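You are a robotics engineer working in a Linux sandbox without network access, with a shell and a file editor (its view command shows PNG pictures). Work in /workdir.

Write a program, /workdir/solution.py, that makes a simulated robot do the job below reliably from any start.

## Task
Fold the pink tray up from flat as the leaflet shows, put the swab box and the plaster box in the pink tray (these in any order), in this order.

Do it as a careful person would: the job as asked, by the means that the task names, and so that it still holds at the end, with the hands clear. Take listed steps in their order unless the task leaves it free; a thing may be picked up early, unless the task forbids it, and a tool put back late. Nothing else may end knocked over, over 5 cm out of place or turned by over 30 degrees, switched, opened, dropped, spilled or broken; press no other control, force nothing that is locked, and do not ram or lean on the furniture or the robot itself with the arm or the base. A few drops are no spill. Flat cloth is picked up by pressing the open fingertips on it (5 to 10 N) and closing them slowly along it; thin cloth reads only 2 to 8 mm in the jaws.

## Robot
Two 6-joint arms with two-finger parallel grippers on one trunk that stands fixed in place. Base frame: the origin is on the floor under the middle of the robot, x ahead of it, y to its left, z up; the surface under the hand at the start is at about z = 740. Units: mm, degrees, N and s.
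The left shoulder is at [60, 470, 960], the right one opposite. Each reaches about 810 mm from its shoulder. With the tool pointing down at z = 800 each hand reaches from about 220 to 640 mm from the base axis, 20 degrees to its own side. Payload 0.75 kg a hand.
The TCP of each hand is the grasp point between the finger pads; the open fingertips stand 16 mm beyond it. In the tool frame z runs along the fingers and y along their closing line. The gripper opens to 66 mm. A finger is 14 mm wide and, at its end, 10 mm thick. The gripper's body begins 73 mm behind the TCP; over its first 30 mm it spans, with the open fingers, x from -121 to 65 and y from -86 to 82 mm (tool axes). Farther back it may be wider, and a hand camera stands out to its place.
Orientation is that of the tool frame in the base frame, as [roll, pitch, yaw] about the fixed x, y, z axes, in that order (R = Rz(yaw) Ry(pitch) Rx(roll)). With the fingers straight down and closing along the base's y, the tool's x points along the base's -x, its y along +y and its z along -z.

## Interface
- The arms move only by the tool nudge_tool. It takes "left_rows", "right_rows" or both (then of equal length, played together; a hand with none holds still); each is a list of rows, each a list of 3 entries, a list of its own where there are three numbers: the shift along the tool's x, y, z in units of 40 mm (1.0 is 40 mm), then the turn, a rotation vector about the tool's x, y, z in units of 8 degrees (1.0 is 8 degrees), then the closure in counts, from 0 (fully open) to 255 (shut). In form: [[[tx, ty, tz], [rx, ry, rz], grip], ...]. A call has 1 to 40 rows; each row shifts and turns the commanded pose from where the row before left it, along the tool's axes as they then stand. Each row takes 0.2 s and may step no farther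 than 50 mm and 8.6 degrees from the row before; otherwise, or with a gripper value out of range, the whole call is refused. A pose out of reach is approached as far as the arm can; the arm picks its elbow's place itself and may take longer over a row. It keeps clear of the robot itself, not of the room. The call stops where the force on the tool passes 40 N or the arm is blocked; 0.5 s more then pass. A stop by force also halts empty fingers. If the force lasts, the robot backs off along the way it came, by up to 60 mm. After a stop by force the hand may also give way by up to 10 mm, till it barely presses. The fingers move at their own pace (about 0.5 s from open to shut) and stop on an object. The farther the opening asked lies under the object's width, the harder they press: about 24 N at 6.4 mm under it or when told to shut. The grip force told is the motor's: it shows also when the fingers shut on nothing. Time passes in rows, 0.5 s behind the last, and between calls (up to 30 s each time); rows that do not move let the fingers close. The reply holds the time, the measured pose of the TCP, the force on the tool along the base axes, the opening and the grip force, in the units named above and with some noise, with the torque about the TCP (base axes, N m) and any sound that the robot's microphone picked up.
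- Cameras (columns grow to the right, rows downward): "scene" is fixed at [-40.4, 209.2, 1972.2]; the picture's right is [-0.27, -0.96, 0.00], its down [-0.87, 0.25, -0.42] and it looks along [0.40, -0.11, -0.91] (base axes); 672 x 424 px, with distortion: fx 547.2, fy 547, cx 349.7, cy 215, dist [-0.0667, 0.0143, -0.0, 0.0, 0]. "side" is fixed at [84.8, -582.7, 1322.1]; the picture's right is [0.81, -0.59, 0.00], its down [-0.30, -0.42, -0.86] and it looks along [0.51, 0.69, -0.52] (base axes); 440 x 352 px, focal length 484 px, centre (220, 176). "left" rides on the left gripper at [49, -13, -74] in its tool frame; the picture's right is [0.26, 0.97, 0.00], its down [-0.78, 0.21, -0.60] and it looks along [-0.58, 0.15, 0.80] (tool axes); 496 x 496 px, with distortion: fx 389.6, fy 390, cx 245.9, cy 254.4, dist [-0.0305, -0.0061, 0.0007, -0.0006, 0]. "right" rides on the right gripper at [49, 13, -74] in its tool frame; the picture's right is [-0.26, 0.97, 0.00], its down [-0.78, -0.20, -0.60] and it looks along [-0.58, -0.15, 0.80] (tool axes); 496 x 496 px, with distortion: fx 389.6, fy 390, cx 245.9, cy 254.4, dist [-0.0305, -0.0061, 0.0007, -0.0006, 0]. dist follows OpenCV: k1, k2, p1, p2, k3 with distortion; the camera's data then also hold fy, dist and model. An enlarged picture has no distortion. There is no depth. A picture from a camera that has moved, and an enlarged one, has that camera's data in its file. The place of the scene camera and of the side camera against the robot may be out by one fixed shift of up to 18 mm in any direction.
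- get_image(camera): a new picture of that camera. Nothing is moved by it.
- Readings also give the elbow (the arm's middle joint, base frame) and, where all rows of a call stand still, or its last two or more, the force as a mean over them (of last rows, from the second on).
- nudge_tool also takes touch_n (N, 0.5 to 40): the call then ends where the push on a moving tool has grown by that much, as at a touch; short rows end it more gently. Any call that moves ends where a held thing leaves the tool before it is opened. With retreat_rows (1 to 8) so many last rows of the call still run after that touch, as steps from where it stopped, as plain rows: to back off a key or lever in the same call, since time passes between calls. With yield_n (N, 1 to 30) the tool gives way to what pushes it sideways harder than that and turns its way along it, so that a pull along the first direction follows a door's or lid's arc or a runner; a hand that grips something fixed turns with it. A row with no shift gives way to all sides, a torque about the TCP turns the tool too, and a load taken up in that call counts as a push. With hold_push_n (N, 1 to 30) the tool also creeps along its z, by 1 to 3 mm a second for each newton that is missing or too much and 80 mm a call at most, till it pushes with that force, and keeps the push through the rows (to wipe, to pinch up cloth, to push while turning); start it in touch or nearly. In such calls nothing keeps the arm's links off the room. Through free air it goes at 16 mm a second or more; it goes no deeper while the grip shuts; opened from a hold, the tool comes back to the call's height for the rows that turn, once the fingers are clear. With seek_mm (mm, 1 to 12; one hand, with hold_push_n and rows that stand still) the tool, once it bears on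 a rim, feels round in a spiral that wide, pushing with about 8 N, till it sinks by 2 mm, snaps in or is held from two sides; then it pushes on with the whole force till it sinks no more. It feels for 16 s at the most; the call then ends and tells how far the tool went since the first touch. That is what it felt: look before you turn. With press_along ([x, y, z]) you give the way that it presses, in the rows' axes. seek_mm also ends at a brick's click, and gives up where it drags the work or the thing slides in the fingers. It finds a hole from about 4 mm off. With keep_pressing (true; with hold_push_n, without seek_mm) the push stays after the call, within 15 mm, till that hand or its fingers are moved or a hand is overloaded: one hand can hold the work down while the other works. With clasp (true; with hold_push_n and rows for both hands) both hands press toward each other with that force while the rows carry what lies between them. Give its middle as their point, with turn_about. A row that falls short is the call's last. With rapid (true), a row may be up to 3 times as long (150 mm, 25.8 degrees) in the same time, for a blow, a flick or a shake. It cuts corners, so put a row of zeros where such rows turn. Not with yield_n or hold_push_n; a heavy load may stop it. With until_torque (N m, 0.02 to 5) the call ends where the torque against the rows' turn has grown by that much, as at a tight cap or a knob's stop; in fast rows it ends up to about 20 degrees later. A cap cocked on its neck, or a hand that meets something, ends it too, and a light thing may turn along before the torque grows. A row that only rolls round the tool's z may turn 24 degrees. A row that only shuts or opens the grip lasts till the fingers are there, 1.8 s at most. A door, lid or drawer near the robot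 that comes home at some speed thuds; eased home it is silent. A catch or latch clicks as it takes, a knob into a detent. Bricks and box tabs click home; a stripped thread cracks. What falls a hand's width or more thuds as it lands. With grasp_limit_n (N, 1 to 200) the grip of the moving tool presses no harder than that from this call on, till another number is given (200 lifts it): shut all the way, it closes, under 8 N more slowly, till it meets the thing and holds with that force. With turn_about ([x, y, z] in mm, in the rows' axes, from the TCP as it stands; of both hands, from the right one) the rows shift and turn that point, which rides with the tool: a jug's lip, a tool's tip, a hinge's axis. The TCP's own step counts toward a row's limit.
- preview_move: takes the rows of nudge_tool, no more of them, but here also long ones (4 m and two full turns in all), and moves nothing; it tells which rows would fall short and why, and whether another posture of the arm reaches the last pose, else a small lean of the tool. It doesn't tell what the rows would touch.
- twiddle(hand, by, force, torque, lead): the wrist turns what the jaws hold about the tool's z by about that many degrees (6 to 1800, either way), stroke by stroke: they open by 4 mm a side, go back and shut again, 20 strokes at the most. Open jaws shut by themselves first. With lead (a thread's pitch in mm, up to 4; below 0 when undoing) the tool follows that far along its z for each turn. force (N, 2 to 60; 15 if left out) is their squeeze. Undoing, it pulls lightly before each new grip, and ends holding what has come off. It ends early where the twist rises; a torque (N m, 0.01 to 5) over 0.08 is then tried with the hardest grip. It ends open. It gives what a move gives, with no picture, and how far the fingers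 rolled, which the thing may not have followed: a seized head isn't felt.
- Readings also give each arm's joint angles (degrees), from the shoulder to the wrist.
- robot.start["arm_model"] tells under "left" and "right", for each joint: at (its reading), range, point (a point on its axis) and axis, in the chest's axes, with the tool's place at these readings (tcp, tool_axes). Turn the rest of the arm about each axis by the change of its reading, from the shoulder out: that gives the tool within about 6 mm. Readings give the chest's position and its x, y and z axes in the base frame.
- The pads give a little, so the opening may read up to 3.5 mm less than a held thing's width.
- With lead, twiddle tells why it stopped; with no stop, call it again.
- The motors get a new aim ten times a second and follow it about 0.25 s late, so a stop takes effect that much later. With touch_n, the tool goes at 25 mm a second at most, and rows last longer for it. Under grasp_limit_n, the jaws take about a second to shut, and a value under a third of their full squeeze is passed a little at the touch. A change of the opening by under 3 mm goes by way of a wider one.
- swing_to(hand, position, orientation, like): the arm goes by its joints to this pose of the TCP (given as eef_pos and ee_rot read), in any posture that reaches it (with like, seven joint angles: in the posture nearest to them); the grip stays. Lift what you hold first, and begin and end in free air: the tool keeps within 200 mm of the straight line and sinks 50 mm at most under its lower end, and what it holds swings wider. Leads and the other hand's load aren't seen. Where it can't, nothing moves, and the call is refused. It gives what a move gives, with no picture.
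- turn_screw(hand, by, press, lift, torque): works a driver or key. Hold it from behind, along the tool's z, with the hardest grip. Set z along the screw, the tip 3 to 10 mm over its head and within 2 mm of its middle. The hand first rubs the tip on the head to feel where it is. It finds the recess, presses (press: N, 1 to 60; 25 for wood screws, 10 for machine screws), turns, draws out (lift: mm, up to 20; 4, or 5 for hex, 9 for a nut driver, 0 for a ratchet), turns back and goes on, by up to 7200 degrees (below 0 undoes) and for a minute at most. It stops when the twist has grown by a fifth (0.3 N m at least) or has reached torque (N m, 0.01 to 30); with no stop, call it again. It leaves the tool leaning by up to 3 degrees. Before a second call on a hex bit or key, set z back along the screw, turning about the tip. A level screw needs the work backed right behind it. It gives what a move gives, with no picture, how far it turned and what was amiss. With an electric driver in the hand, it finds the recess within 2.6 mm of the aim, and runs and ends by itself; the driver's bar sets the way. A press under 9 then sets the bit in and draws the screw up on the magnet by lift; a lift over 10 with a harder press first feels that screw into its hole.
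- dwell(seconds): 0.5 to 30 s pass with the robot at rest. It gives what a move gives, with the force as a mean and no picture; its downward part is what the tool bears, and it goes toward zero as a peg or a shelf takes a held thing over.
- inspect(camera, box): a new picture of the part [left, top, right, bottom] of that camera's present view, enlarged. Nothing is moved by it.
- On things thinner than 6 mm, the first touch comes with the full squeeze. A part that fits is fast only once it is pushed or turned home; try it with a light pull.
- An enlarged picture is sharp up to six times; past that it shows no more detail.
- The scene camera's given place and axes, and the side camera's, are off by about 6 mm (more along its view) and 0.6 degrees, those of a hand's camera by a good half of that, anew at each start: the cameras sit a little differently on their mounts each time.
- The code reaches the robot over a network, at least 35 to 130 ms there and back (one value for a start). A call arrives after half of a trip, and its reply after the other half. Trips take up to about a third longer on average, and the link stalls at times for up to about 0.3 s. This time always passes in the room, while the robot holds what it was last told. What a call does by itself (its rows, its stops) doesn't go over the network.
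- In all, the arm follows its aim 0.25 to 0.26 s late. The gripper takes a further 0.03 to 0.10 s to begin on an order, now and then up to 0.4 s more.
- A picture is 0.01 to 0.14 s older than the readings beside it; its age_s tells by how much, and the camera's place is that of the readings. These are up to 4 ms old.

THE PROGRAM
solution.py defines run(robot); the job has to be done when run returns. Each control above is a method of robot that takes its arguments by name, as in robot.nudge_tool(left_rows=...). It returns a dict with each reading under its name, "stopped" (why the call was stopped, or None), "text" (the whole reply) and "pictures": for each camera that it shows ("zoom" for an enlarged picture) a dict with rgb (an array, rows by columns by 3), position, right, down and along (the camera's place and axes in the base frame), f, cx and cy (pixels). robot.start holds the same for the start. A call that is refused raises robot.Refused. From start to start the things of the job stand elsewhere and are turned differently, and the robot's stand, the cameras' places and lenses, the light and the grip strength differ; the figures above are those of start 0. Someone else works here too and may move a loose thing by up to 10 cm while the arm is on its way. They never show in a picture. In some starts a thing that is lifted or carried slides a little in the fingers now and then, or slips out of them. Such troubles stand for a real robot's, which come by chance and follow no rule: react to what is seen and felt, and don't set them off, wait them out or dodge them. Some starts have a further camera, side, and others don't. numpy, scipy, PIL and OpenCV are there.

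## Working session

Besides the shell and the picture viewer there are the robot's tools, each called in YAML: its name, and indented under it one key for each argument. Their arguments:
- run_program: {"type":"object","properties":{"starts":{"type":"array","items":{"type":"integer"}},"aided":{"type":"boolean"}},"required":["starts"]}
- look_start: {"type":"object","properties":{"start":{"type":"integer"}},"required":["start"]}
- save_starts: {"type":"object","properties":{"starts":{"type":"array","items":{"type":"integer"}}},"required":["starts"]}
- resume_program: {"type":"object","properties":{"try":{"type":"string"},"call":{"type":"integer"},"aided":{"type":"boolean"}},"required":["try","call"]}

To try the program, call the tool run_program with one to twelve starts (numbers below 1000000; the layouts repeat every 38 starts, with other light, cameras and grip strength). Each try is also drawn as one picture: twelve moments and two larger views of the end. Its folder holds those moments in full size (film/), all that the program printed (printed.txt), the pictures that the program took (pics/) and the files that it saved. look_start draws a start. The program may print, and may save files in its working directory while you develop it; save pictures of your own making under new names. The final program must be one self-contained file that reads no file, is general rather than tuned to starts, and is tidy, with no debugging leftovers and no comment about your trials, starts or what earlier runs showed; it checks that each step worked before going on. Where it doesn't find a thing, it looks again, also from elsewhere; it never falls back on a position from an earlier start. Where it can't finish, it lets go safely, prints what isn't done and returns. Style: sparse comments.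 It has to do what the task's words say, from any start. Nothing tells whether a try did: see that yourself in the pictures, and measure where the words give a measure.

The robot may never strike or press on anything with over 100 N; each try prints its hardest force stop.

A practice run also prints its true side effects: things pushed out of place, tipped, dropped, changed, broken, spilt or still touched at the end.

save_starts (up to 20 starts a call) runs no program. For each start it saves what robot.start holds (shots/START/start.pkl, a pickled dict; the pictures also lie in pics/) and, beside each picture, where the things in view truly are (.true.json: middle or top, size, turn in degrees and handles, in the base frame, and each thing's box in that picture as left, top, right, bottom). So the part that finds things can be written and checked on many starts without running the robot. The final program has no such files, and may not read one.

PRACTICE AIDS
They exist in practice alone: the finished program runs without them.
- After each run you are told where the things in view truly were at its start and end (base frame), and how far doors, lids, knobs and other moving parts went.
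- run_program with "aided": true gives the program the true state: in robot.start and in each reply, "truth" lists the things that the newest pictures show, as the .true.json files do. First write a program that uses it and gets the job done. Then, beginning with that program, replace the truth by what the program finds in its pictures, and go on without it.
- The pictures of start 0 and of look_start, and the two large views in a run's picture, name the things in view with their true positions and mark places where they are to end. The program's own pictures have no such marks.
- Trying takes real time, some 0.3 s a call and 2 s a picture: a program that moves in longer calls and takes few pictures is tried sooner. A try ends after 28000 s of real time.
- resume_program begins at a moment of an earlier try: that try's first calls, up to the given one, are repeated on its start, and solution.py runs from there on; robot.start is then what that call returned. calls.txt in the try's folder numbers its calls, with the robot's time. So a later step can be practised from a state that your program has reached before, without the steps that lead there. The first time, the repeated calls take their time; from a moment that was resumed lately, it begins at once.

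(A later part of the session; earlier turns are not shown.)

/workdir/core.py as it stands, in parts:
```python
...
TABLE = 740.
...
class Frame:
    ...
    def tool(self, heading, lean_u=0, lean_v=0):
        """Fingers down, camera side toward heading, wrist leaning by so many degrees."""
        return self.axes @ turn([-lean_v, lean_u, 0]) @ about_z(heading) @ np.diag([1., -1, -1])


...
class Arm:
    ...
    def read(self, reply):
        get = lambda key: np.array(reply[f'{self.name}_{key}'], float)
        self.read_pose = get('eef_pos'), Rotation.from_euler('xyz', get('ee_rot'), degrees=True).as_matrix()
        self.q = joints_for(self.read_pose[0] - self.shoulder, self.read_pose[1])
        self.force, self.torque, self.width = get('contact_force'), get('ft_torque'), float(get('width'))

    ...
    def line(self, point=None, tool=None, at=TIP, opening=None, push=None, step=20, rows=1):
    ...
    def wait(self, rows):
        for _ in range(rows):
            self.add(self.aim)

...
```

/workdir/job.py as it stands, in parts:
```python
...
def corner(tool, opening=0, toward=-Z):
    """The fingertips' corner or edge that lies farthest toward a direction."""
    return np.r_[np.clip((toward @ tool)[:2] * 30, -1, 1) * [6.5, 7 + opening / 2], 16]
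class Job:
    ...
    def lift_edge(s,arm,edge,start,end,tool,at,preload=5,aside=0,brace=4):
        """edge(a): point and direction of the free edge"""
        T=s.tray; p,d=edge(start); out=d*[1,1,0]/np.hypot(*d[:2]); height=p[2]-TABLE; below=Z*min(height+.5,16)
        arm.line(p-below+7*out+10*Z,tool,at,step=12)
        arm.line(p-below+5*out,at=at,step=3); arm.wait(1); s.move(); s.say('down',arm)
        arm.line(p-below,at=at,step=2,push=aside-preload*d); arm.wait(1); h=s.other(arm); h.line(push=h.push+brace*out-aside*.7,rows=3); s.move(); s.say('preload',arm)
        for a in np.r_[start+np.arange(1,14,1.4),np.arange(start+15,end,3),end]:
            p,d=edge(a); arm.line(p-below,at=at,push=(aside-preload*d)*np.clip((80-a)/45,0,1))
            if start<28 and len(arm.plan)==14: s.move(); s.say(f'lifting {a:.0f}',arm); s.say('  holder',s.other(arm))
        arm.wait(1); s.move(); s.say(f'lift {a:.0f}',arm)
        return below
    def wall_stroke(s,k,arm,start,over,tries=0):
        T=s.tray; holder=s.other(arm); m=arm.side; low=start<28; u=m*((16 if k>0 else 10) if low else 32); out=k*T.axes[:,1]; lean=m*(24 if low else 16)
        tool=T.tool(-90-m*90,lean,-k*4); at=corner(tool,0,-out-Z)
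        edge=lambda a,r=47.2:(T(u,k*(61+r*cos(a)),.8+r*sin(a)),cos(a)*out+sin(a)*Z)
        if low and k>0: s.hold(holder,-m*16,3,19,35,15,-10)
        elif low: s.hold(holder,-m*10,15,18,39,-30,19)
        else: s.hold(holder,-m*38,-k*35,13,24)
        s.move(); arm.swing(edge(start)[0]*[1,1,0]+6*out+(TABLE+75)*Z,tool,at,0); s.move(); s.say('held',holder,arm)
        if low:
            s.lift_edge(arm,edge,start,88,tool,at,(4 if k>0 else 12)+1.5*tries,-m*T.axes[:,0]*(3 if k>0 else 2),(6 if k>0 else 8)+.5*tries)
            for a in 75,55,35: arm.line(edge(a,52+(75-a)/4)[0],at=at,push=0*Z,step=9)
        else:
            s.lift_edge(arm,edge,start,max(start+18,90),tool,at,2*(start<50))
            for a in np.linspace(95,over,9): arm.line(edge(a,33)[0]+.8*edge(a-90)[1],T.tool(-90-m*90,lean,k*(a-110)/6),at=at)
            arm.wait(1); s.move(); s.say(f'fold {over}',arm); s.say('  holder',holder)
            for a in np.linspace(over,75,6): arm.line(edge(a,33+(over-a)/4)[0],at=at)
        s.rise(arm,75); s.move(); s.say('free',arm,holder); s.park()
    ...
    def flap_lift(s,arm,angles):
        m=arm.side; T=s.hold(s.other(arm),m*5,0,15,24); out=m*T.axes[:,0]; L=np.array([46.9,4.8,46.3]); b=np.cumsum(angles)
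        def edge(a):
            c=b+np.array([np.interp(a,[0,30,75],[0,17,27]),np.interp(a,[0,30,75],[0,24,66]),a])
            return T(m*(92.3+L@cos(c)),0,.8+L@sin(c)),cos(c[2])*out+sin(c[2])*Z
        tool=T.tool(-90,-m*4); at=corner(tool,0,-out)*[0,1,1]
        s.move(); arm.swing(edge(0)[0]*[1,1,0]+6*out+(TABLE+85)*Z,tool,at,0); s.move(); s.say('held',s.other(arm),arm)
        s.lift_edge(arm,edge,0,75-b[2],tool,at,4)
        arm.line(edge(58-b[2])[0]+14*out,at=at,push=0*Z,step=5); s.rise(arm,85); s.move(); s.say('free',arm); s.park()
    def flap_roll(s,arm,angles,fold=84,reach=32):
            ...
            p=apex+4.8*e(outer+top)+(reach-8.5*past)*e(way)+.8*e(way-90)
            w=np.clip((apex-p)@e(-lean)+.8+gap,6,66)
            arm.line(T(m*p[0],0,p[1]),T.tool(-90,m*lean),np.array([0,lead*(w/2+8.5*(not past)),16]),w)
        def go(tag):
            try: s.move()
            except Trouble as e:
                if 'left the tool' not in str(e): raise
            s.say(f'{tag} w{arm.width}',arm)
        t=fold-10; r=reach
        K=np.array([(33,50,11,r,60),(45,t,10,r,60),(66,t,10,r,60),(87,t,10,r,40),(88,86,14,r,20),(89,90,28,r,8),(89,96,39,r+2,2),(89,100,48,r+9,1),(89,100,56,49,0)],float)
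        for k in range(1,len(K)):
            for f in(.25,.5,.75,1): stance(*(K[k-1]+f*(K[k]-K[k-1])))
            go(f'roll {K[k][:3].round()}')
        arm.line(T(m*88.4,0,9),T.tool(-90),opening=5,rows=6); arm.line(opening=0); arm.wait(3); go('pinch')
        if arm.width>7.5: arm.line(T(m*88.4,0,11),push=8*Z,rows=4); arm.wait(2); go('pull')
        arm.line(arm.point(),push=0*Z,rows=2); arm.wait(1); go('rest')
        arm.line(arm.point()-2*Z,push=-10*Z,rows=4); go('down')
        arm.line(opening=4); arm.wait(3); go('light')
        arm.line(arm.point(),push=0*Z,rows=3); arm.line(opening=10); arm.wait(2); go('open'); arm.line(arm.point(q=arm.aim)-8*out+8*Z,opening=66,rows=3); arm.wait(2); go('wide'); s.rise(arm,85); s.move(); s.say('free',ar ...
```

```bash
cd /workdir && cat solution.py && cat dev.py && cat cal.py && cat vis0.py && cat tools/dry.py && cat tools/side.sh tools/logs.sh tools/mont.py tools/cam.py tools/tru.py
```

```text
import sys; sys.path.insert(0,'/workdir')
import dev
from job import *
def run(robot):
    robot=dev.begin(robot); J=Job(robot); J.pic0=robot.start['pictures']; L,R=J.arms
    angle=lambda n:robot.seen.get(n,0)
    try:
        J.track(); J.park(); goal=Frame(381,np.clip(J.tray.pose[1],-25,25),-89)
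        J.attempt(J.drag,goal); J.calibrate(); J.look(); J.track()
        if J.tray.pose[0]<376 or J.tray.pose[0]>392 or abs(J.tray.pose[2]+90)>5: J.attempt(J.drag,goal)
        for k,n in((-1,'front wall'),(1,'back wall')):
            over=163; a=0
            for i in range(6):
                if dev.DRY: a=(0,40,88)[i]
                if a>71: break
                if a>55: over+=6
                J.attempt(J.wall_stroke,k,R,a,over,i); a=angle(n)
            if a<=71: raise Trouble('wall')
        print('EARS')
        for arm in R,L:
          for k,n in((1,'back'),(-1,'front')):
            over=168; a=-5
            for i in range(3):
                if dev.DRY: a=(0,88)[i]
                if a>80: break
                if a>50: over+=90-a
                J.attempt(J.ear_stroke,k,arm,a,over); a=angle(f'{arm.name} {n} ear')
            if a<=80: raise Trouble('ear')
        print('SIDES'); J.attempt(J.straighten,R)
        for arm,h in (R,84),(L,84):
            A=np.zeros(3)
            for i in range(3):
                done=A@[98,51,46]/57.3>14
                J.attempt(J.flap_roll,arm,A,h) if done else J.attempt(J.flap_lift,arm,A)
                A=np.array([angle(arm.name+n) for n in(' outer wall',' wall top',' inner wall')]) if not dev.DRY else np.array([5,22,1.])
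                if done: break
    except Trouble as e: print('TROUBLE',e)
"""practice harness: logging, checkpoints, truth"""
import sys,os,pickle,time
import numpy as np
np.set_printoptions(precision=1,suppress=True,linewidth=170)
DRY=False
KEYS=('time','left_','right_','chest','left joints','right joints')
class Spy:
    def __init__(s,robot): s._r=robot; s.n=0; s.start=robot.start; s.Refused=robot.Refused; s.T={}; s.seen={}; s.note(robot.start); s.hook=None
    def note(s,r):
        s.last=r; s.now={t['name'].replace('pink tray ','').replace('pink ',''):t for t in r.get('truth',[])}; s.T.update(s.now); s.seen.update({n:t.get('now',0) for n,t in s.now.items()})
    def __getattr__(s,k):
        f=getattr(s._r,k)
        def g(**kw):
            r=f(**kw); s.n+=1
            if k!='preview_move': s.note(r)
            if k=='nudge_tool':
                ex=' / '.join(l for l in r['text'].split('\n') if not l.startswith(KEYS+('stops so far',)))
                if ex or r['stopped']: print('TEXT',s.n,ex,r['stopped'])
            return r
        return g
    def pose(s):
        t=s.now.get('tray') or s.T['tray']; c=np.array(t['centre'][:2]); y=t['yaw']; y=y if y<0 else y-180
        a=np.radians(y); u=np.array([np.cos(a),np.sin(a)]); num=den=0
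        for n,p in s.now.items():
            if 'outer wall' in n and 'pivot' in p or ('wall' in n and ('left' in n or 'right' in n) and 'pivot' in p):
                d=np.array(p['pivot'][:2])-c; l=d@u; num+=l*(u[0]*d[1]-u[1]*d[0]); den+=l*l
        return np.r_[c,y+(np.degrees(num/den) if den else 0)]
    def angles(s):
        o=f"{s.pose()} z{s.T['tray']['centre'][2]-741:.0f} t{s.T['tray']['tilt']} | " if 'tray' in s.T else ''
        return o+' '.join(''.join(w[0] for w in n.split()).upper()+f"={t['now']:.0f}" for n,t in sorted(s.now.items()) if abs(t.get('now',0))>.9 and ('wall' in n or 'ear' in n))
def begin(robot):
    sys.stdout=open('log.txt','w',buffering=1); watch(); return Spy(robot)
def save(name,spy,body,**more):
    run=os.path.basename(os.getcwd())
    pickle.dump((run,spy.n,[a.__dict__ for a in body.arms],more),open(f'/workdir/state/{run}_{name}.pkl','wb')); print('CHECKPOINT',f'{run}_{name}','call',spy.n)
def load(name,spy,body):
    run,n,arms,more=pickle.load(open(f'/workdir/state/{name}.pkl','rb'))
    if DRY: return more
    for a,d in zip(body.arms,arms): a.__dict__.update(d)
    return more
def watch():
    import core
    old=core.Arm.learn; f=open('joints.pkl','wb')
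    def learn(s,cut):
        if not cut: pickle.dump((s.name,s.command,s.slack,s.play,s.q,core.torques(s.q,s.force,s.torque),s.aim,s.push),f); f.flush()
        old(s,cut)
    core.Arm.learn=learn
from core import *
import vis0
from vis0 import SA,SN
SPREAD=np.r_[[1.5]*6,1e-3,.12,.2,.5,.5,1e-3,15,15,4,3,3,3,.4,.4,.4,.004]
def snap(body,arm):
    pic=body.robot.get_image(camera=arm.name)['pictures'][arm.name]
    tcp,tool=arm.read_pose; P,N=vis0.rim_points(pic,3)
    return dict(q=arm.q,mp=(pic['position']-tcp)@tool,mR=tool.T@vis0.axes(pic),r=vis0.rays(pic,P),r2=vis0.rays(pic,P+N))
def calibrate(arm,views,F,touches=()):
    import dev
    if dev.DRY: return
    def cam(e,v):
        p,R=arm.pose(v['q'],e); return F.local(p+R@(v['mp']+e[15:18])),F.axes.T@R@v['mR']@turn(e[18:21])
    def pts(e,key='r'): return np.concatenate([vis0.on_plane(*cam(e,v),v[key]*[1+e[21],1+e[21],1])[0] for v in views])
    def low(e):
        o=[]
        for q,z in touches:
            p,R=arm.pose(q,e); o.append(p[2]+16*R[2,2]-6.5*abs(R[2,0])-7*abs(R[2,1])-z)
        return np.array(o)
    e=arm.errors.copy()
    for sc in(50,40,30,20,14,10,7,5,3,2,1.5,1,1,1):
        Xp=pts(e); D=pts(e,'r2')-Xp; n=np.linalg.norm(D,axis=1); k,dist=vis0.nearest(Xp,D/n[:,None]); px=np.maximum((D*SN[k]).sum(1),.3*n)
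        res=lambda e:np.r_[((pts(e)-SA[k])*SN[k]).sum(1)/px,low(e)]
        f=res(e); J=np.stack([(res(e+d)-f)*1e3 for d in np.diag(SPREAD)*1e-3],1)
        w=np.r_[1/(1+(dist/px/sc)**2)**2/(sc*sc*12),np.full(len(touches),2.)]
        e=e-SPREAD*np.linalg.solve(J.T@(J*w[:,None])+np.eye(22),J.T@(w*f)+e/SPREAD)
    arm.errors=e; ok=dist/px<2
    print(arm.name,'inl',ok.sum(),len(ok),'rms %.2f'%np.sqrt(np.mean((dist/px)[ok]**2)),'off',e[:6],'sag',e[6:12].round(2).tolist(),'bp',e[12:15],'mp',e[15:18],'touch',low(e))
import numpy as np, cv2
from scipy.spatial.transform import Rotation as Rot
from scipy import ndimage as ndi
Q=np.array([(0,108.2),(89.0,108.2),(89.0,106.6),(121,104.6),(145.9,91),(145.9,67.3),(142,63.5),(138.7,63.5),(138.7,59),(188.8,55.7),(188.8,44.5),(190.8,42.5),(190.8,22.5),(188.8,20.5),(188.8,0)])
SLOT=np.array([(84.8,19.7),(88.5,19.7),(88.5,45.4),(84.8,45.4),(84.8,19.7)])[::-1]
def _segs():
    A=[];B=[]
    for su in(1,-1):
        for sv in(1,-1):
            for P in(Q,SLOT):
                P=(P*[su,sv])[::su*sv]; A+=list(P[:-1]); B+=list(P[1:])
    return np.array(A),np.array(B)
SA,SB=_segs(); SL=np.linalg.norm(SB-SA,axis=1); SD=(SB-SA)/SL[:,None]; SN=np.stack([-SD[:,1],SD[:,0]],1)
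def chroma(rgb,s=0.8):
    im=cv2.GaussianBlur(rgb.astype(np.float32),(0,0),s)+4
    return np.log(im[...,0]/im[...,1]),np.log(im[...,2]/im[...,1]),im
def classes(rgb):
    a,b,im=chroma(rgb)
    lit=im[...,0]>38
    p=(a>.17)&(a<.55)&(b>-.15)&(b<.25)&lit
    pa,pb=(np.median(a[p]),np.median(b[p])) if p.sum()>200 else (.3,0)
    pink=(a>pa-.13)&(a<pa+.3)&(b>pb-.19)&lit
    wood=(b<pb-.24)&(a>0.05)&(a<.5)&(im[...,0]>25)
    return pink,wood,im
def rays(c,uv):
    K=np.array([[c['f'],0,c['cx']],[0,c.get('fy',c['f']),c['cy']],[0,0,1.]])
    n=cv2.undistortPoints(np.asarray(uv,float).reshape(-1,1,2),K,np.array(c['dist'],float) if 'dist' in c else None).reshape(-1,2)
    return np.c_[n,np.ones(len(n))]
def axes(c):
    U,_,V=np.linalg.svd(np.stack([c['right'],c['down'],c['along']],1)); return U@V
def rim_points(c,step=2):
    pink,wood,im=classes(c['rgb'])
    pink=ndi.binary_opening(pink,iterations=2)
    cs,_=cv2.findContours(pink.astype(np.uint8),cv2.RETR_LIST,cv2.CHAIN_APPROX_NONE)
    cs=[k[::step,0] for k in cs if len(k)>25]
    if not cs: return np.zeros((0,2)),np.zeros((0,2))
    P=np.concatenate(cs)
    g=cv2.GaussianBlur(pink.astype(np.float32),(0,0),2); gy,gx=np.gradient(g)
    N=-np.stack([gx[P[:,1],P[:,0]],gy[P[:,1],P[:,0]]],1); N/=np.linalg.norm(N,axis=1,keepdims=True)+1e-9
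    t=np.arange(-6,6.01,.5); S=P[:,None]+t[None,:,None]*N[:,None]; co=[S[...,1],S[...,0]]
    H,W=pink.shape
    ok=(ndi.map_coordinates(wood.astype(np.float32),co,order=0)[:,16:].mean(1)>.45)&(P.min(1)>6)&(P[:,0]<W-7)&(P[:,1]<H-7)
    B=ndi.map_coordinates(im[...,2],co,order=1); d=np.maximum(B[:,:-1]-B[:,1:],0)
    k=np.argmax(d[:,3:-5],1)+3; w=d*(np.abs(np.arange(d.shape[1])[None]-k[:,None])<=3); w=w*w
    off=(w*(t[:-1]+.25)).sum(1)/(w.sum(1)+1e-9)
    return (P+off[:,None]*N)[ok],N[ok]
def on_plane(p,R,r,z=1.6):
    d=r@R.T; s=(z-p[2])/np.minimum(d[:,2],-1e-3); return p[:2]+s[:,None]*d[:,:2],s
def nearest(X,Nn):
    d=X[:,None]-SA[None]; t=np.clip((d*SD).sum(2),0,SL); e=np.linalg.norm(d-t[...,None]*SD,axis=2)
    e=e+200*(Nn@SN.T<.3); k=e.argmin(1); return k,e[np.arange(len(k)),k]
def fit_cam(c,p0,R0,sp=12,sr=4,pts=None):
    """camera pose in the tray frame (z=0 table)"""
    P,N=pts or rim_points(c); r=rays(c,P); r2=rays(c,P+N)
    p,R=p0.copy(),R0.copy(); x=np.zeros(6); W=np.r_[[1/sp]*3,[1/np.radians(sr)]*3]
    def pose(x): return p0+x[:3],Rot.from_rotvec(x[3:]).as_matrix()@R0
    for sc in(40,30,20,14,10,7,5,3,2,1.5,1,.8,.8,.8):
        X,_=on_plane(*pose(x),r); X2,_=on_plane(*pose(x),r2); D=X2-X
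        k,e=nearest(X,D/np.linalg.norm(D,axis=1,keepdims=True)); px=np.maximum((D*SN[k]).sum(1),.3*np.linalg.norm(D,axis=1))
        res=lambda x:((on_plane(*pose(x),r)[0]-SA[k])*SN[k]).sum(1)/px
        f=res(x); J=np.stack([(res(x+1e-5*np.eye(6)[i])-f)/1e-5 for i in range(6)],1)
        w=1/(1+(e/px/sc)**2)**2/(sc*sc*8)
        Hs=J.T@(J*w[:,None])+np.diag(W*W); x=x-np.linalg.solve(Hs,J.T@(w*f)+W*W*x)
    inl=e/px<1.5
    return *pose(x),dict(n=len(P),inl=int(inl.sum()),rms=float(np.sqrt(np.mean(f[inl]**2))) if inl.any() else 9,cov=np.linalg.inv(Hs),P=P,ok=inl,X=X)
"""kinematic dry run of solution.py: catches code errors, reach, hand-hand clearance"""
import sys,os,pickle,runpy; sys.path[:0]=['/workdir','/workdir/tools']
from core import *
import tru
def cloud(side):
    B=[((-25,25),(-65-side,65+side),(-103,-73)),((-121,0),(-27,27),(-130,-73)),((30,65),(-25,25),(-100,-70)),((-30,30),(-40,40),(-200,-100)),((-22,22),(-22,22),(-70,-25)),((-7,7),(-10,10),(-25,16))]
    P=[]
    for b in B:
        g=np.stack(np.meshgrid(*[np.linspace(*r,max(2,int((r[1]-r[0])/12)+1)) for r in b]),-1).reshape(-1,3); P.append(g)
    return np.concatenate(P)
CL=cloud(0); CO=cloud(21)
class Mock:
    Refused=RuntimeError
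    def __init__(s,n):
        s.start=pickle.load(open(f'/workdir/shots/{n}/start.pkl','rb')); s.truth=list(tru.things(n).values()); s.start['truth']=s.truth; s.n=0
        s.P={h:Arm(h,s.start).read_pose for h in('left','right')}; s.r=dict(s.start); s.prev={h:Arm(h,s.start).q for h in s.P}; s.sl={h:np.zeros(6) for h in s.P}; s.eff=dict(s.prev); s.worst=999; s.log=open('/tmp/dry_clear.txt','w')
    def nudge_tool(s,**k):
        from scipy.spatial import cKDTree
        s.n+=1; r=dict(s.r); r['text']=''; n=max(len(k.get(h+'_rows',[])) for h in s.P); assert 1<=n<=40; worst=999; plate=999
        for i in range(n):
            for h in s.P:
                if h+'_rows' in k:
                    t,w,g=k[h+'_rows'][i]; p,R=s.P[h]; assert np.linalg.norm(t)<=1.25 and np.linalg.norm(w)<=1.075; s.P[h]=(p+R@np.array(t)*40,R@turn(np.array(w)*8)); r[h+'_width']=66*(1-g/255)
                    sh=np.array([60,470 if h=='left' else -470,960.]); c=joints_for(s.P[h][0]-sh,s.P[h][1]); s.eff[h]=np.clip(s.eff[h],c-PLAY-DRAG,c+PLAY+DRAG)
            C={}
            for h in s.P:
                sh=np.array([60,470 if h=='left' else -470,960.]); p,R=chain(s.eff[h])[2:]; p=p+sh; low=p[2]+16*R[2,2]-7*abs(R[2,0])-10*abs(R[2,1]); f=max(0,741-low)
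                p=p+f*Z; r[h+'_eef_pos']=p; r[h+'_ee_rot']=Rotation.from_matrix(R).as_euler('xyz',degrees=True); r[h+'_contact_force']=f*1.6*Z; r[h+'_ft_torque']=0*Z; C[h]=p+(CO if r[h+'_width']>30 else CL)@R.T
                plate=min(plate,np.maximum(C[h][:,0]-160,C[h][:,2]-833).min())
            worst=min(worst,cKDTree(C['left']).query(C['right'],distance_upper_bound=80)[0].min())
        if worst<25 or plate<15: print(f'call {s.n}: hands {worst:.0f} plate {plate:.0f}',file=sys.stderr)
        s.r=r; return r
    def get_image(s,camera): s.n+=1; return dict(text='',stopped=None,truth=s.truth,pictures={camera:s.start['pictures'][camera]})
    def inspect(s,camera,box): s.n+=1; return dict(text='',stopped=None,truth=s.truth,pictures={'zoom':s.start['pictures'][camera]})
    def dwell(s,seconds): s.n+=1; return s.r
    def preview_move(s,**k): s.n+=1; return dict(text='')
if __name__=='__main__':
    os.makedirs('/tmp/dry',exist_ok=True); os.chdir('/tmp/dry'); import dev; dev.DRY=True
    runpy.run_path('/workdir/solution.py')['run'](Mock(int(sys.argv[1]) if sys.argv[1:] else 0))
    print('dry run ended;',*[l for l in open('/tmp/dry/log.txt') if 'TROUBLE' in l],file=sys.stderr)
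#!/bin/bash
for d in $(ls -d /workdir/runs/* | tail -${1:-1}); do echo $d; grep -e CUT -e TROUBLE $d/log.txt | cut -c1-100; sed -n '/SIDES/,$p' $d/log.txt | grep -v -e holder -e held -e stale -e straight -e parked -e ' down: ' -e preload -e 'lifting 6' -e 'lifting 5' -e wide -e ' rest ' -e SIDES | sed -E 's/z0 t0 //; s/  */ /g; s/\[ /[/g; s/\. / /g; s/[LR][BF]E=[-0-9]* ?//g; s/\[3[0-9][0-9] [-0-9]* [-0-9.]*\] //; /: l /s/RIW.*//; s/ err\[[^]]*\]//; s/[LR]IW=/i/; s/[LR]OW=/o/; s/[LR]WT=/t/; s/ tip//' | cut -c1-${2:-150}; done
#!/bin/bash
# logs.sh N pattern-from width
for d in $(ls -d /workdir/runs/* | tail -${1:-1}); do echo $d; sed -n "/${2:-.}/,\$p" $d/log.txt | grep -v -e held -e stale -e holder -e lifting -e straight ${X:+-e "$X"} | sed 's/z0 t0 //; s/  */ /g; s/\[ /[/g; s/\. / /g' | cut -c1-${3:-200}; done
import sys,glob
from PIL import Image,ImageDraw
# mont.py out cols scale files...
out,cols,sc=sys.argv[1],int(sys.argv[2]),float(sys.argv[3])
fs=sys.argv[4:]
ims=[Image.open(f).convert('RGB') for f in fs]
ims=[i.resize((int(i.width*sc),int(i.height*sc)),Image.LANCZOS) for i in ims]
W=max(i.width for i in ims);H=max(i.height for i in ims)
M=Image.new('RGB',(W*cols,H*((len(ims)+cols-1)//cols)))
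for k,(f,i) in enumerate(zip(fs,ims)):
    ImageDraw.Draw(i).text((3,3),f.split('/')[-1],fill=(255,255,0))
    M.paste(i,((k%cols)*W,(k//cols)*H))
M.save(out)
import numpy as np, json, cv2, pickle, glob
from PIL import Image
np.set_printoptions(precision=1, suppress=True, linewidth=160)
def load(path):
    c=json.load(open(path[:-4]+'.json')); c={k:(np.array(v,float) if isinstance(v,list) else v) for k,v in c.items()}
    c['rgb']=np.array(Image.open(path).convert('RGB')); return c
def proj(c,P):
    d=np.asarray(P,float)-c['position']; z=d@c['along']; x=d@c['right']/z; y=d@c['down']/z
    if 'dist' in c:
        k1,k2,p1,p2,k3=c['dist']; r=x*x+y*y; g=1+k1*r+k2*r*r+k3*r**3
        x,y=x*g+2*p1*x*y+p2*(r+2*x*x), y*g+p1*(r+2*y*y)+2*p2*x*y
    return np.stack([c['cx']+c['f']*x,c['cy']+c.get('fy',c['f'])*y],-1)
def ortho(c,x0,x1,y0,y1,z,res):
    X,Y=np.meshgrid(np.arange(x1,x0,-res),np.arange(y1,y0,-res),indexing='ij')
    uv=proj(c,np.stack([X,Y,np.full_like(X,z,dtype=float)],-1)).astype(np.float32)
    return cv2.remap(c['rgb'],uv[...,0],uv[...,1],cv2.INTER_CUBIC)
import json,glob,numpy as np
def things(s):
    th={}
    for f in glob.glob(f'/workdir/shots/{s}/pics/*.true.json'):
        for t in json.load(open(f))['things']: th[t['name']]=t
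    return th
def frame(th):
    t=th['pink tray']; c=np.array(t['centre'][:2]); y=t['yaw']; y=y if y<0 else y-180
    a=np.radians(y); u=np.array([np.cos(a),np.sin(a)]); num=den=0
    for n,p in th.items():
        if n.startswith('pink tray') and 'wall' in n and ('left' in n or 'right' in n):
            for k in('centre','pivot'):
                d=np.array(p[k][:2])-c; l=d@u; num+=l*(u[0]*d[1]-u[1]*d[0]); den+=l*l
    return c,y+(np.degrees(num/den) if den else 0)
```

View /workdir/start0/pics/000_scene.png

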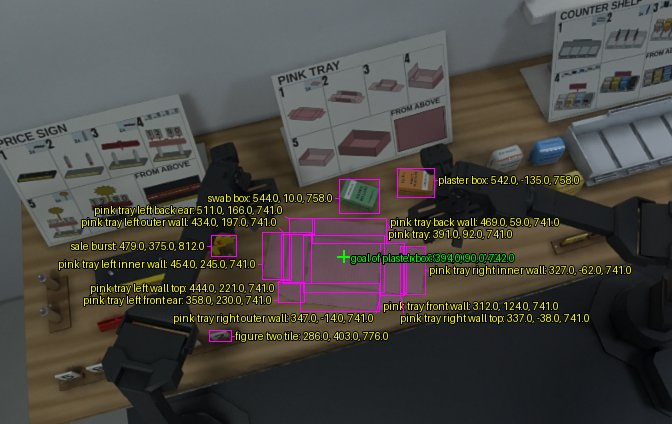

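```bash
cd /workdir && python - <<'E'
s=open('job.py').read()
s=s.replace("arm.line(p-below+7*out+10*Z,tool,at,step=12)","arm.line(p-below+11*out+10*Z,tool,at,step=12)")
s=s.replace("arm.line(p-below+5*out,at=at,step=3); arm.wait(1)","arm.line(p-below+9*out,at=at,step=3); arm.wait(1)")
s=s.replace("arm.line(p-below,at=at,step=2,push=aside-preload*d); arm.wait(1)","arm.line(p-below,at=at,step=2,push=aside-preload*d-2*Z*(height<3)); arm.wait(1)")
s=s.replace("tool=T.tool(-90-m*90,lean,-k*4); at=corner(tool,0,-out-Z)","tool=T.tool(-90-m*90-m*k*6*low,lean,-k*4); at=corner(tool,0,-out-Z)")
s=s.replace("6*out+(TABLE+75)*Z","10*out+(TABLE+75)*Z").replace("6*out+(TABLE+85)*Z","10*out+(TABLE+85)*Z")
old=s[s.index("        K=np.array([(33"):s.index("        for k in range(1,len(K)):")]
s=s.replace(old,"        K=np.array([(33,50,11,r,60),(58,52,10,r,60),(79,54,10,r,60),(81,72,11,r,40),(83,84,14,r,20),(86,88,30,r,8),(89,96,39,r+2,2),(89,100,48,r+9,1),(89,100,56,49,0)],float)\n")
s=s.replace("        t=fold-10; r=reach\n","        r=reach\n")
open('job.py','w').write(s)
E
python tools/dry.py 16 2>&1 | tail -8
```

```text
  File "/workdir/cal.py", line 8, in snap
    return dict(q=arm.q,mp=(pic['position']-tcp)@tool,mR=tool.T@vis0.axes(pic),r=vis0.rays(pic,P),r2=vis0.rays(pic,P+N))
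                                                                                 ~~~~~~~~~^^^^^^^
  File "/workdir/vis0.py", line 27, in rays
    n=cv2.undistortPoints(np.asarray(uv,float).reshape(-1,1,2),K,np.array(c['dist'],float) if 'dist' in c else None).reshape(-1,2)
      ~~~~~~~~~~~~~~~~~~~^^^^^^^^^^^^^^^^^^^^^^^^^^^^^^^^^^^^^^^^^^^^^^^^^^^^^^^^^^^^^^^^^^^^^^^^^^^^^^^^^^^^^^^^^^^
cv2.error: OpenCV(4.12.0) /io/opencv/modules/calib3d/src/undistort.dispatch.cpp:347: error: (-215:Assertion failed) CV_IS_MAT(_src) && CV_IS_MAT(_dst) && (_src->rows == 1 || _src->cols == 1) && (_dst->rows == 1 || _dst->cols == 1) && _src->cols + _src->rows - 1 == _dst->rows + _dst->cols - 1 && (CV_MAT_TYPE(_src->type) == CV_32FC2 || CV_MAT_TYPE(_src->type) == CV_64FC2) && (CV_MAT_TYPE(_dst->type) == CV_32FC2 || CV_MAT_TYPE(_dst->type) == CV_64FC2) in function 'cvUndistortPointsInternal'
```

run_program:
  starts: [28,16,22,5]
  aided: true

```text
start 28: the program ran to its end; ended at 370 s after 146 calls; force stops 0; side effects: none; picture: runs/050_start28/film.png
truly, at the start (base frame, mm): pink tray middle [417.0, -59.0, 741.0], turned -58.0 degrees; swab box middle [613.0, 89.0, 758.0], turned -171.0 degrees; pink tray inside top [420.0, -57.0, 742.0], turned -58.0 degrees; plaster box middle [599.0, -103.0, 759.0], turned 59.0 degrees; pink tray right front ear middle [406.0, -200.0, 741.0], turned to 0.0 degrees (shut 90.0, open 0.0); pink tray front wall middle [345.0, -103.0, 741.0], turned to -0.0 degrees (shut 90.0, open 0.0); pink tray right outer wall middle [477.0, -156.0, 741.0], turned to 0.0 degrees (shut 90.0, open 0.0); pink tray right wall top middle [490.0, -178.0, 741.0], turned to 0.0 degrees (shut 90.0, open 0.0); pink tray right inner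 wall middle [504.0, -200.0, 741.0], turned to 0.0 degrees (shut 90.0, open 0.0); pink tray right back ear middle [548.0, -113.0, 741.0], turned to -0.0 degrees (shut 90.0, open 0.0); pink tray left front ear middle [286.0, -4.0, 741.0], turned to -0.0 degrees (shut 90.0, open 0.0); pink tray back wall middle [489.0, -15.0, 741.0], turned to -0.0 degrees (shut 90.0, open 0.0); pink tray left outer wall middle [357.0, 39.0, 741.0], turned to 0.0 degrees (shut 90.0, open 0.0); figure zero tile middle [336.0, 437.0, 776.0], turned -90.0 degrees; figure rail middle [442.0, 470.0, 759.0], turned -88.0 degrees; pink tray left wall top middle [343.0, 61.0, 741.0], turned to 0.0 degrees (shut 90.0, open 0.0)
truly, at the end (base frame, mm): pink tray middle [393.0, -34.0, 741.0], turned -89.0 degrees; swab box middle [613.0, 89.0, 758.0], turned -171.0 degrees; pink tray inside top [397.0, -33.0, 742.0], turned -89.0 degrees; plaster box middle [551.0, -134.0, 758.0], turned 71.0 degrees; figure two tile middle [336.0, 303.0, 776.0], turned -90.0 degrees; figure seven tile middle [336.0, 370.0, 776.0], turned -90.0 degrees; figure zero tile middle [336.0, 437.0, 776.0], turned -90.0 degrees; pink tray right front ear middle [325.0, -150.0, 761.0], turned to -11.6 degrees (shut 90.0, open 0.0); pink tray right inner wall middle [398.0, -199.0, 741.0], turned to -0.0 degrees (shut 90.0, open 0.0); sale burst middle [529.0, 275.0, 812.0], turned -90.0 degrees; pink tray right wall top middle [397.0, -174.0, 741.0], turned to 0.0 degrees (shut 90.0, open 0.0); pink tray right outer wall middle [396.0, -148.0, 741.0], turned to 0.0 degrees (shut 90.0, open 0.0); pink tray left inner wall middle [389.0, 132.0, 742.0], turned to 0.1 degrees (shut 90.0, open 0.0); figure rail middle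 [442.0, 470.0, 759.0], turned -88.0 degrees; black travel pack middle [477.0, -470.0, 776.0], turned 94.0 degrees; pink tray left front ear middle [319.0, 79.0, 761.0], turned to -11.6 degrees (shut 90.0, open 0.0)
truly, parts that move: pink tray right front ear turns from 90 (shut) to 0 (open) degrees: 0 at the start, -23.2 to 0.1 on the way, -11.6 at the end; pink tray front wall turns from 90 (shut) to 0 (open) degrees: -0 at the start, -0 to 149.3 on the way, 76.5 at the end; pink tray right outer wall turns from 90 (shut) to 0 (open) degrees: 0 at the start, 0 to 0.5 on the way, 0 at the end; pink tray right wall top turns from 90 (shut) to 0 (open) degrees: 0 at the start, 0 to 0.1 on the way, 0 at the end; pink tray right inner wall turns from 90 (shut) to 0 (open) degrees: 0 at the start, 0 to 0 on the way, -0 at the end; pink tray right back ear turns from 90 (shut) to 0 (open) degrees: -0 at the start, -0 to 0.7 on the way, 0.7 at the end; pink tray left front ear turns from 90 (shut) to 0 (open) degrees: -0 at the start, -23.2 to -0 on the way, -11.6 at the end; pink tray back wall turns from 90 (shut) to 0 (open) degrees: -0 at the start, -0 to -0 on the way, 0 at the end

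start 16: the program ran to its end; ended at 282 s after 112 calls; force stops 1, the hardest at 40 N; side effects: none; picture: runs/050_start16/film.png
truly, at the start (base frame, mm): pink tray middle [396.0, -9.0, 741.0], turned -80.0 degrees; swab box middle [585.0, 146.0, 758.0], turned 137.0 degrees; pink tray inside top [400.0, -8.0, 742.0], turned -80.0 degrees; plaster box middle [600.0, -189.0, 758.0], turned -21.0 degrees; pink tray right inner wall middle [425.0, -172.0, 741.0], turned to 0.0 degrees (shut 90.0, open 0.0); pink tray right front ear middle [334.0, -137.0, 741.0], turned to 0.0 degrees (shut 90.0, open 0.0); pink tray right wall top middle [421.0, -147.0, 741.0], turned to 0.0 degrees (shut 90.0, open 0.0); pink tray right outer wall middle [416.0, -122.0, 741.0], turned to 0.0 degrees (shut 90.0, open 0.0); pink tray right back ear middle [498.0, -108.0, 741.0], turned to 0.0 degrees (shut 90.0, open 0.0); pink tray front wall middle [313.0, -24.0, 741.0], turned to 0.0 degrees (shut 90.0, open 0.0); pink tray back wall middle [480.0, 6.0, 741.0], turned to -0.0 degrees (shut 90.0, open 0.0); black travel pack middle [477.0, -470.0, 776.0], turned 94.0 degrees; pink tray left front ear middle [295.0, 90.0, 741.0], turned to 0.0 degrees (shut 90.0, open 0.0); pink tray left outer wall middle [376.0, 104.0, 741.0], turned to 0.0 degrees (shut 90.0, open 0.0); figure rail middle [442.0, 470.0, 759.0], turned -88.0 degrees; white travel pack middle [582.0, -470.0, 776.0], turned -87.0 degrees
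truly, at the end (base frame, mm): pink tray middle [378.0, -22.0, 741.0], turned -83.0 degrees; swab box middle [585.0, 146.0, 758.0], turned 137.0 degrees; pink tray inside top [382.0, -21.0, 742.0], turned -83.0 degrees; plaster box middle [600.0, -189.0, 758.0], turned -21.0 degrees; figure two tile middle [337.0, 302.0, 776.0], turned -90.0 degrees; figure seven tile middle [337.0, 369.0, 776.0], turned -90.0 degrees; figure zero tile middle [337.0, 437.0, 776.0], turned -90.0 degrees; pink tray right inner wall middle [397.0, -186.0, 741.0], turned to 0.0 degrees (shut 90.0, open 0.0); pink tray right front ear middle [309.0, -146.0, 741.0], turned to 0.4 degrees (shut 90.0, open 0.0); sale burst middle [530.0, 275.0, 812.0], turned -90.0 degrees; pink tray right wall top middle [394.0, -161.0, 741.0], turned to 0.1 degrees (shut 90.0, open 0.0); pink tray left inner wall middle [359.0, 143.0, 741.0], turned to 0.0 degrees (shut 90.0, open 0.0); pink tray right outer wall middle [391.0, -135.0, 741.0], turned to 0.2 degrees (shut 90.0, open 0.0); figure rail middle [442.0, 470.0, 759.0], turned -88.0 degrees; pink tray left wall top middle [362.0, 118.0, 741.0], turned to 0.1 degrees (shut 90.0, open 0.0); black travel pack middle [477.0, -470.0, 776.0], turned 94.0 degrees
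truly, parts that move: pink tray right inner wall turns from 90 (shut) to 0 (open) degrees: 0 at the start, 0 to 0.1 on the way, 0 at the end; pink tray right front ear turns from 90 (shut) to 0 (open) degrees: 0 at the start, 0 to 0.4 on the way, 0.4 at the end; pink tray right wall top turns from 90 (shut) to 0 (open) degrees: 0 at the start, 0 to 0.2 on the way, 0.1 at the end; pink tray right outer wall turns from 90 (shut) to 0 (open) degrees: 0 at the start, 0 to 0.7 on the way, 0.2 at the end; pink tray right back ear turns from 90 (shut) to 0 (open) degrees: 0 at the start, 0 to 0.3 on the way, 0.3 at the end; pink tray front wall turns from 90 (shut) to 0 (open) degrees: 0 at the start, 0 to 0.1 on the way, -0 at the end; pink tray back wall turns from 90 (shut) to 0 (open) degrees: -0 at the start, -0 to 0.8 on the way, 0.7 at the end; pink tray left front ear turns from 90 (shut) to 0 (open) degrees: 0 at the start, 0 to 1.3 on the way, 1.1 at the end

start 22: the program ran to its end; ended at 284 s after 114 calls; force stops 1, the hardest at 40 N; side effects: none; picture: runs/050_start22/film.png
truly, at the start (base frame, mm): pink tray middle [457.0, 3.0, 741.0], turned -103.0 degrees; swab box middle [582.0, 194.0, 759.0], turned -26.0 degrees; pink tray inside top [461.0, 2.0, 742.0], turned -103.0 degrees; plaster box middle [567.0, -179.0, 758.0], turned -13.0 degrees; pink tray left front ear middle [401.0, 133.0, 741.0], turned to -0.0 degrees (shut 90.0, open 0.0); pink tray front wall middle [375.0, 21.0, 741.0], turned to -0.0 degrees (shut 90.0, open 0.0); pink tray left outer wall middle [482.0, 115.0, 741.0], turned to 0.0 degrees (shut 90.0, open 0.0); pink tray left wall top middle [488.0, 140.0, 741.0], turned to -0.0 degrees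 (shut 90.0, open 0.0); pink tray left inner wall middle [493.0, 165.0, 741.0], turned to -0.0 degrees (shut 90.0, open 0.0); pink tray right front ear middle [351.0, -91.0, 741.0], turned to -0.0 degrees (shut 90.0, open 0.0); pink tray left back ear middle [563.0, 97.0, 741.0], turned to 0.0 degrees (shut 90.0, open 0.0); black lane ticket middle [337.0, -528.0, 766.0], turned -90.0 degrees; pink tray back wall middle [540.0, -15.0, 741.0], turned to 0.0 degrees (shut 90.0, open 0.0); pink tray right outer wall middle [432.0, -109.0, 741.0], turned to 0.0 degrees (shut 90.0, open 0.0); sale burst middle [530.0, 375.0, 812.0], turned -90.0 degrees; figure two tile middle [337.0, 402.0, 776.0], turned -90.0 degrees
truly, at the end (base frame, mm): pink tray middle [386.0, -4.0, 741.0], turned -87.0 degrees; swab box middle [554.0, 198.0, 758.0], turned -39.0 degrees; pink tray inside top [390.0, -4.0, 742.0], turned -87.0 degrees; plaster box middle [567.0, -179.0, 758.0], turned -13.0 degrees; figure two tile middle [337.0, 402.0, 776.0], turned -90.0 degrees; yellow lane ticket middle [337.0, -452.0, 766.0], turned -90.0 degrees; figure seven tile middle [337.0, 469.0, 776.0], turned -90.0 degrees; black travel pack middle [477.0, -370.0, 776.0], turned 94.0 degrees; pink tray left inner wall middle [378.0, 162.0, 742.0], turned to -0.0 degrees (shut 90.0, open 0.0); pink tray right inner wall middle [394.0, -169.0, 741.0], turned to 0.0 degrees (shut 90.0, open 0.0); sale burst middle [530.0, 375.0, 812.0], turned -90.0 degrees; pink tray right front ear middle [308.0, -123.0, 741.0], turned to 0.2 degrees (shut 90.0, open 0.0); pink tray right wall top middle [392.0, -144.0, 741.0], turned to 0.1 degrees (shut 90.0, open 0.0); pink tray left wall top middle [379.0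, 136.0, 741.0], turned to 0.6 degrees (shut 90.0, open 0.0); figure zero tile middle [337.0, 537.0, 776.0], turned -90.0 degrees; black lane ticket middle [337.0, -528.0, 766.0], turned -90.0 degrees
truly, parts that move: pink tray left front ear turns from 90 (shut) to 0 (open) degrees: -0 at the start, -0 to 0.2 on the way, 0.2 at the end; pink tray front wall turns from 90 (shut) to 0 (open) degrees: -0 at the start, -0.1 to 0.2 on the way, 0 at the end; pink tray left outer wall turns from 90 (shut) to 0 (open) degrees: 0 at the start, 0 to 0.3 on the way, 0.2 at the end; pink tray left wall top turns from 90 (shut) to 0 (open) degrees: -0 at the start, -0 to 1.2 on the way, 0.6 at the end; pink tray left inner wall turns from 90 (shut) to 0 (open) degrees: -0 at the start, -0.1 to 0.1 on the way, -0 at the end; pink tray right front ear turns from 90 (shut) to 0 (open) degrees: -0 at the start, -0 to 0.2 on the way, 0.2 at the end; pink tray left back ear turns from 90 (shut) to 0 (open) degrees: 0 at the start, 0 to 0.5 on the way, 0.4 at the end; pink tray back wall turns from 90 (shut) to 0 (open) degrees: 0 at the start, 0 to 0.8 on the way, 0.7 at the end

start 5: the program ran to its end; ended at 594 s after 207 calls; force stops 0; side effects: none; picture: runs/050_start5/film.png
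truly, at the start (base frame, mm): pink tray middle [388.0, -109.0, 741.0], turned -85.0 degrees; swab box middle [585.0, 66.0, 758.0], turned -7.0 degrees; pink tray inside top [392.0, -109.0, 742.0], turned -85.0 degrees; plaster box middle [600.0, -97.0, 758.0], turned 159.0 degrees; pink tray left inner wall middle [373.0, 56.0, 741.0], turned to 0.0 degrees (shut 90.0, open 0.0); pink tray left wall top middle [375.0, 31.0, 741.0], turned to 0.0 degrees (shut 90.0, open 0.0); pink tray left outer wall middle [378.0, 5.0, 741.0], turned to 0.0 degrees (shut 90.0, open 0.0); pink tray left front ear middle [295.0, -2.0, 741.0], turned to 0.0 degrees (shut 90.0, open 0.0); pink tray right outer wall middle [398.0, -223.0, 741.0], turned to 0.0 degrees (shut 90.0, open 0.0); pink tray right front ear middle [316.0, -231.0, 741.0], turned to 0.0 degrees (shut 90.0, open 0.0); pink tray right wall top middle [401.0, -249.0, 741.0], turned to 0.0 degrees (shut 90.0, open 0.0); pink tray right inner wall middle [403.0, -274.0, 741.0], turned to 0.0 degrees (shut 90.0, open 0.0); pink tray left back ear middle [460.0, 13.0, 741.0], turned to 0.0 degrees (shut 90.0, open 0.0); pink tray front wall middle [304.0, -117.0, 741.0], turned to 0.0 degrees (shut 90.0, open 0.0); pink tray right back ear middle [481.0, -216.0, 741.0], turned to 0.0 degrees (shut 90.0, open 0.0); pink tray back wall middle [472.0, -101.0, 741.0], turned to -0.0 degrees (shut 90.0, open 0.0)
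truly, at the end (base frame, mm): pink tray middle [396.0, -64.0, 741.0], turned -83.0 degrees; swab box middle [585.0, 66.0, 758.0], turned -7.0 degrees; pink tray inside top [400.0, -63.0, 742.0], turned -83.0 degrees; plaster box middle [600.0, -97.0, 758.0], turned 159.0 degrees; figure two tile middle [336.0, 303.0, 776.0], turned -90.0 degrees; figure seven tile middle [336.0, 370.0, 776.0], turned -90.0 degrees; pink tray right wall top middle [412.0, -183.0, 780.0], turned to 31.8 degrees (shut 90.0, open 0.0); pink tray right inner wall middle [409.0, -163.0, 792.0], turned to 72.6 degrees (shut 90.0, open 0.0); pink tray right front ear middle [368.0, -157.0, 768.0], turned to 89.8 degrees (shut 90.0, open 0.0); pink tray right outer wall middle [410.0, -169.0, 759.0], turned to 51.2 degrees (shut 90.0, open 0.0); sale burst middle [529.0, 275.0, 812.0], turned -90.0 degrees; pink tray right back ear middle [449.0, -148.0, 769.0], turned to 85.4 degrees (shut 90.0, open 0.0); figure rail middle [442.0, 470.0, 759.0], turned -88.0 degrees; black travel pack middle [477.0, -470.0, 776.0], turned 94.0 degrees; pink tray front wall middle [331.0, -72.0, 764.0], turned to 77.4 degrees (shut 90.0, open 0.0); pink tray left inner wall middle [380.0, 59.0, 779.0], turned to 8.1 degrees (shut 90.0, open 0.0)
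truly, parts that move: pink tray left inner wall turns from 90 (shut) to 0 (open) degrees: 0 at the start, 0 to 22.2 on the way, 8.1 at the end; pink tray left wall top turns from 90 (shut) to 0 (open) degrees: 0 at the start, 0 to 158.6 on the way, 93.1 at the end; pink tray left outer wall turns from 90 (shut) to 0 (open) degrees: 0 at the start, -0.1 to 60.7 on the way, 15.3 at the end; pink tray left front ear turns from 90 (shut) to 0 (open) degrees: 0 at the start, -21.7 to 165.5 on the way, 88.8 at the end; pink tray right outer wall turns from 90 (shut) to 0 (open) degrees: 0 at the start, 0 to 92.5 on the way, 51.2 at the end; pink tray right front ear turns from 90 (shut) to 0 (open) degrees: 0 at the start, -21.7 to 172 on the way, 89.8 at the end; pink tray right wall top turns from 90 (shut) to 0 (open) degrees: 0 at the start, 0 to 63 on the way, 31.8 at the end; pink tray right inner wall turns from 90 (shut) to 0 (open) degrees: 0 at the start, -1.6 to 123.8 on the way, 72.6 at the end
```

```bash
cd /workdir && bash tools/side.sh 4 110 | grep -v -e lifting -e under
```

```text
/workdir/runs/050_start16
CUT a move was cut short (stopped in row 6 (left hand): the force on the t
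TROUBLE wall
/workdir/runs/050_start22
CUT a move was cut short (stopped in row 14 (left hand): the force on the 
TROUBLE wall
/workdir/runs/050_start28
TROUBLE wall
/workdir/runs/050_start5
131 free: r[45 90.2 66.6] F[-0.6 1.7 2 ] | BW=75 FW=72 
133 free: r[42.9 -91.8 76.8] F[-0.1 1.3 3 ] | BW=75 FW=77 
142 lift 75: r[155.3 -0.3 70.8] F[-1.8 2.2 1 ] | BW=75 FW=77 i-2 t7
143 free: r[184.2 -2.3 83.1] F[0.4 0.8 3 ] | BW=75 FW=77 i-2 t7
152 lift 70: r[156.9 -1.6 61.5] F[-1.7 -0.3 0 ] | BW=75 FW=77 i14 o20 t44
153 free: r[183.3 -1.8 81.5] F[-0.5 0.8 2.1] | BW=75 FW=77 o4 t19
159 raised: r[175.5 -0.2 61.4] F[-3 3.7 -0.3] | BW=75 FW=77 i10 o29 t54
160 roll [58 52 10.] w65.8: r[140.3 0.8 66.6] F[-3 3.4 -1 ] | BW=75 FW=77 i10 o57 t59
161 roll [79 54 10.] w65.9: r[117 -0.4 60.9] F[-2.6 2.6 -2.8] | BW=75 FW=77 i10 o75 t63
162 roll [81 72 11.] w65.9: r[103.5 -0.3 54.1] F[-2.2 3.2 -5.1] | BW=75 FW=77 i15 o86 t63
163 roll [83 84 14.] w49.5: r[88.9 -0.2 49 ] F[-2.5 5.7 -6.3] | BW=78 FW=79 i31 o92 t56
164 roll [86 88 30.] w34.5: r[82.2 0.2 47.6] F[-4.9 9.1 -16.8] | BW=80 FW=79 i46 o92 t50
165 roll [89 96 39.] w26.4: r[77.8 1.3 46 ] F[-11.1 14 -24.4] | BW=81 FW=79 i60 o92 t42
166 roll [89 100 48.] w27.1: r[77 5.1 42.1] F[-9.7 13.9 -29.3] | BW=81 FW=79 i86 o92 t25
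167 roll [89 100 56.] w24.3: r[80.6 1.2 6.5] F[-5 2.9 -1 ] | BW=82 FW=82 i108 o90 t47
168 pinch w5.5: r[89.4 1 3.8] F[6.1 -5.7 4.9] | BW=83 FW=83 i123 o90 t57
170 down w5.5: r[89.4 1.2 3.6] F[1.8 -3.7 -18 ] | BW=83 FW=83 i123 o90 t57
171 light w6.0: r[89.3 1.3 2.8] F[1.1 0.5 -13.7] | BW=83 FW=83 i122 o90 t57
172 open w9.8: r[91.1 0.5 3.1] F[1.9 -1.1 -0.9] | BW=83 FW=83 i124 o90 t56
174 free: r[83.2 -1.7 82.8] F[0.1 0.2 2 ] | BW=75 FW=77 i72 o51 t32
183 lift 75: l[-157.7 -1.6 67.3] F[5.5 2.5 -0.6] | BW=75 FW=77 i14 o22 t42 
184 free: l[-187.1 -2.6 80.1] F[-0.5 -0.3 2.7] | BW=75 FW=77 o5 t18 
190 raised: l[-174.6 0.2 63.1] F[5 1.9 -1.1] | BW=82 FW=82 i12 o15 t58 
191 roll [58 52 10.] w65.5: l[-141.1 0.5 65 ] F[3.9 1.3 -1.6] | BW=82 FW=82 i11 o31 t76 
192 roll [79 54 10.] w65.5: l[-115.5 0.4 60.3] F[5.5 2.4 -0.8] | BW=82 FW=83 i11 o48 t85 
193 roll [81 72 11.] w65.6: l[-107.2 0.6 50.7] F[4.9 3 -1.4] | BW=82 FW=83 i11 o49 t98 
194 roll [83 84 14.] w48.4: l[-93.1 0.4 48.6] F[5.9 2.1 -5.8] | BW=84 FW=84 i11 o55 t101 
195 roll [86 88 30.] w34.1: l[-80.7 0.4 48.1] F[7.3 4.6 -11.2] | BW=87 FW=87 i12 o61 t100 
196 roll [89 96 39.] w26.4: l[-83.4 0.6 27.7] F[4.5 1.8 -3.7] | BW=85 FW=85 i7 o32 t141 
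197 roll [89 100 48.] w24.9: l[-80 1.5 21 ] F[-0.6 -2.1 -2.9] | BW=85 FW=85 i7 o15 t149 
198 roll [89 100 56.] w23.4: l[-79.8 -0.4 12.9] F[0.6 0.5 -4.6] | BW=90 FW=85 i7 o5 t159 
199 pinch w0.3: l[-79.1 -1.5 15.1] F[-11.7 -3.1 -1.6] | BW=87 FW=84 i12 t154 
201 down w0.3: l[-79.4 -1.7 15 ] F[-1.2 -0.6 -10.4] | BW=88 FW=85 i10 t157 
202 light w5.0: l[-80.1 -4.8 9 ] F[-7.7 -2.2 -4.9] | BW=85 FW=85 i16 t157 
203 open w9.8: l[-79.6 -5.3 5.8] F[-3.3 -2.9 -3.5] | BW=85 FW=87 i22 t156 
205 free: l[-75.4 -6.2 78.5] F[-0.2 0 2 ] | BW=85 FW=85 i8 o15 t93 
```

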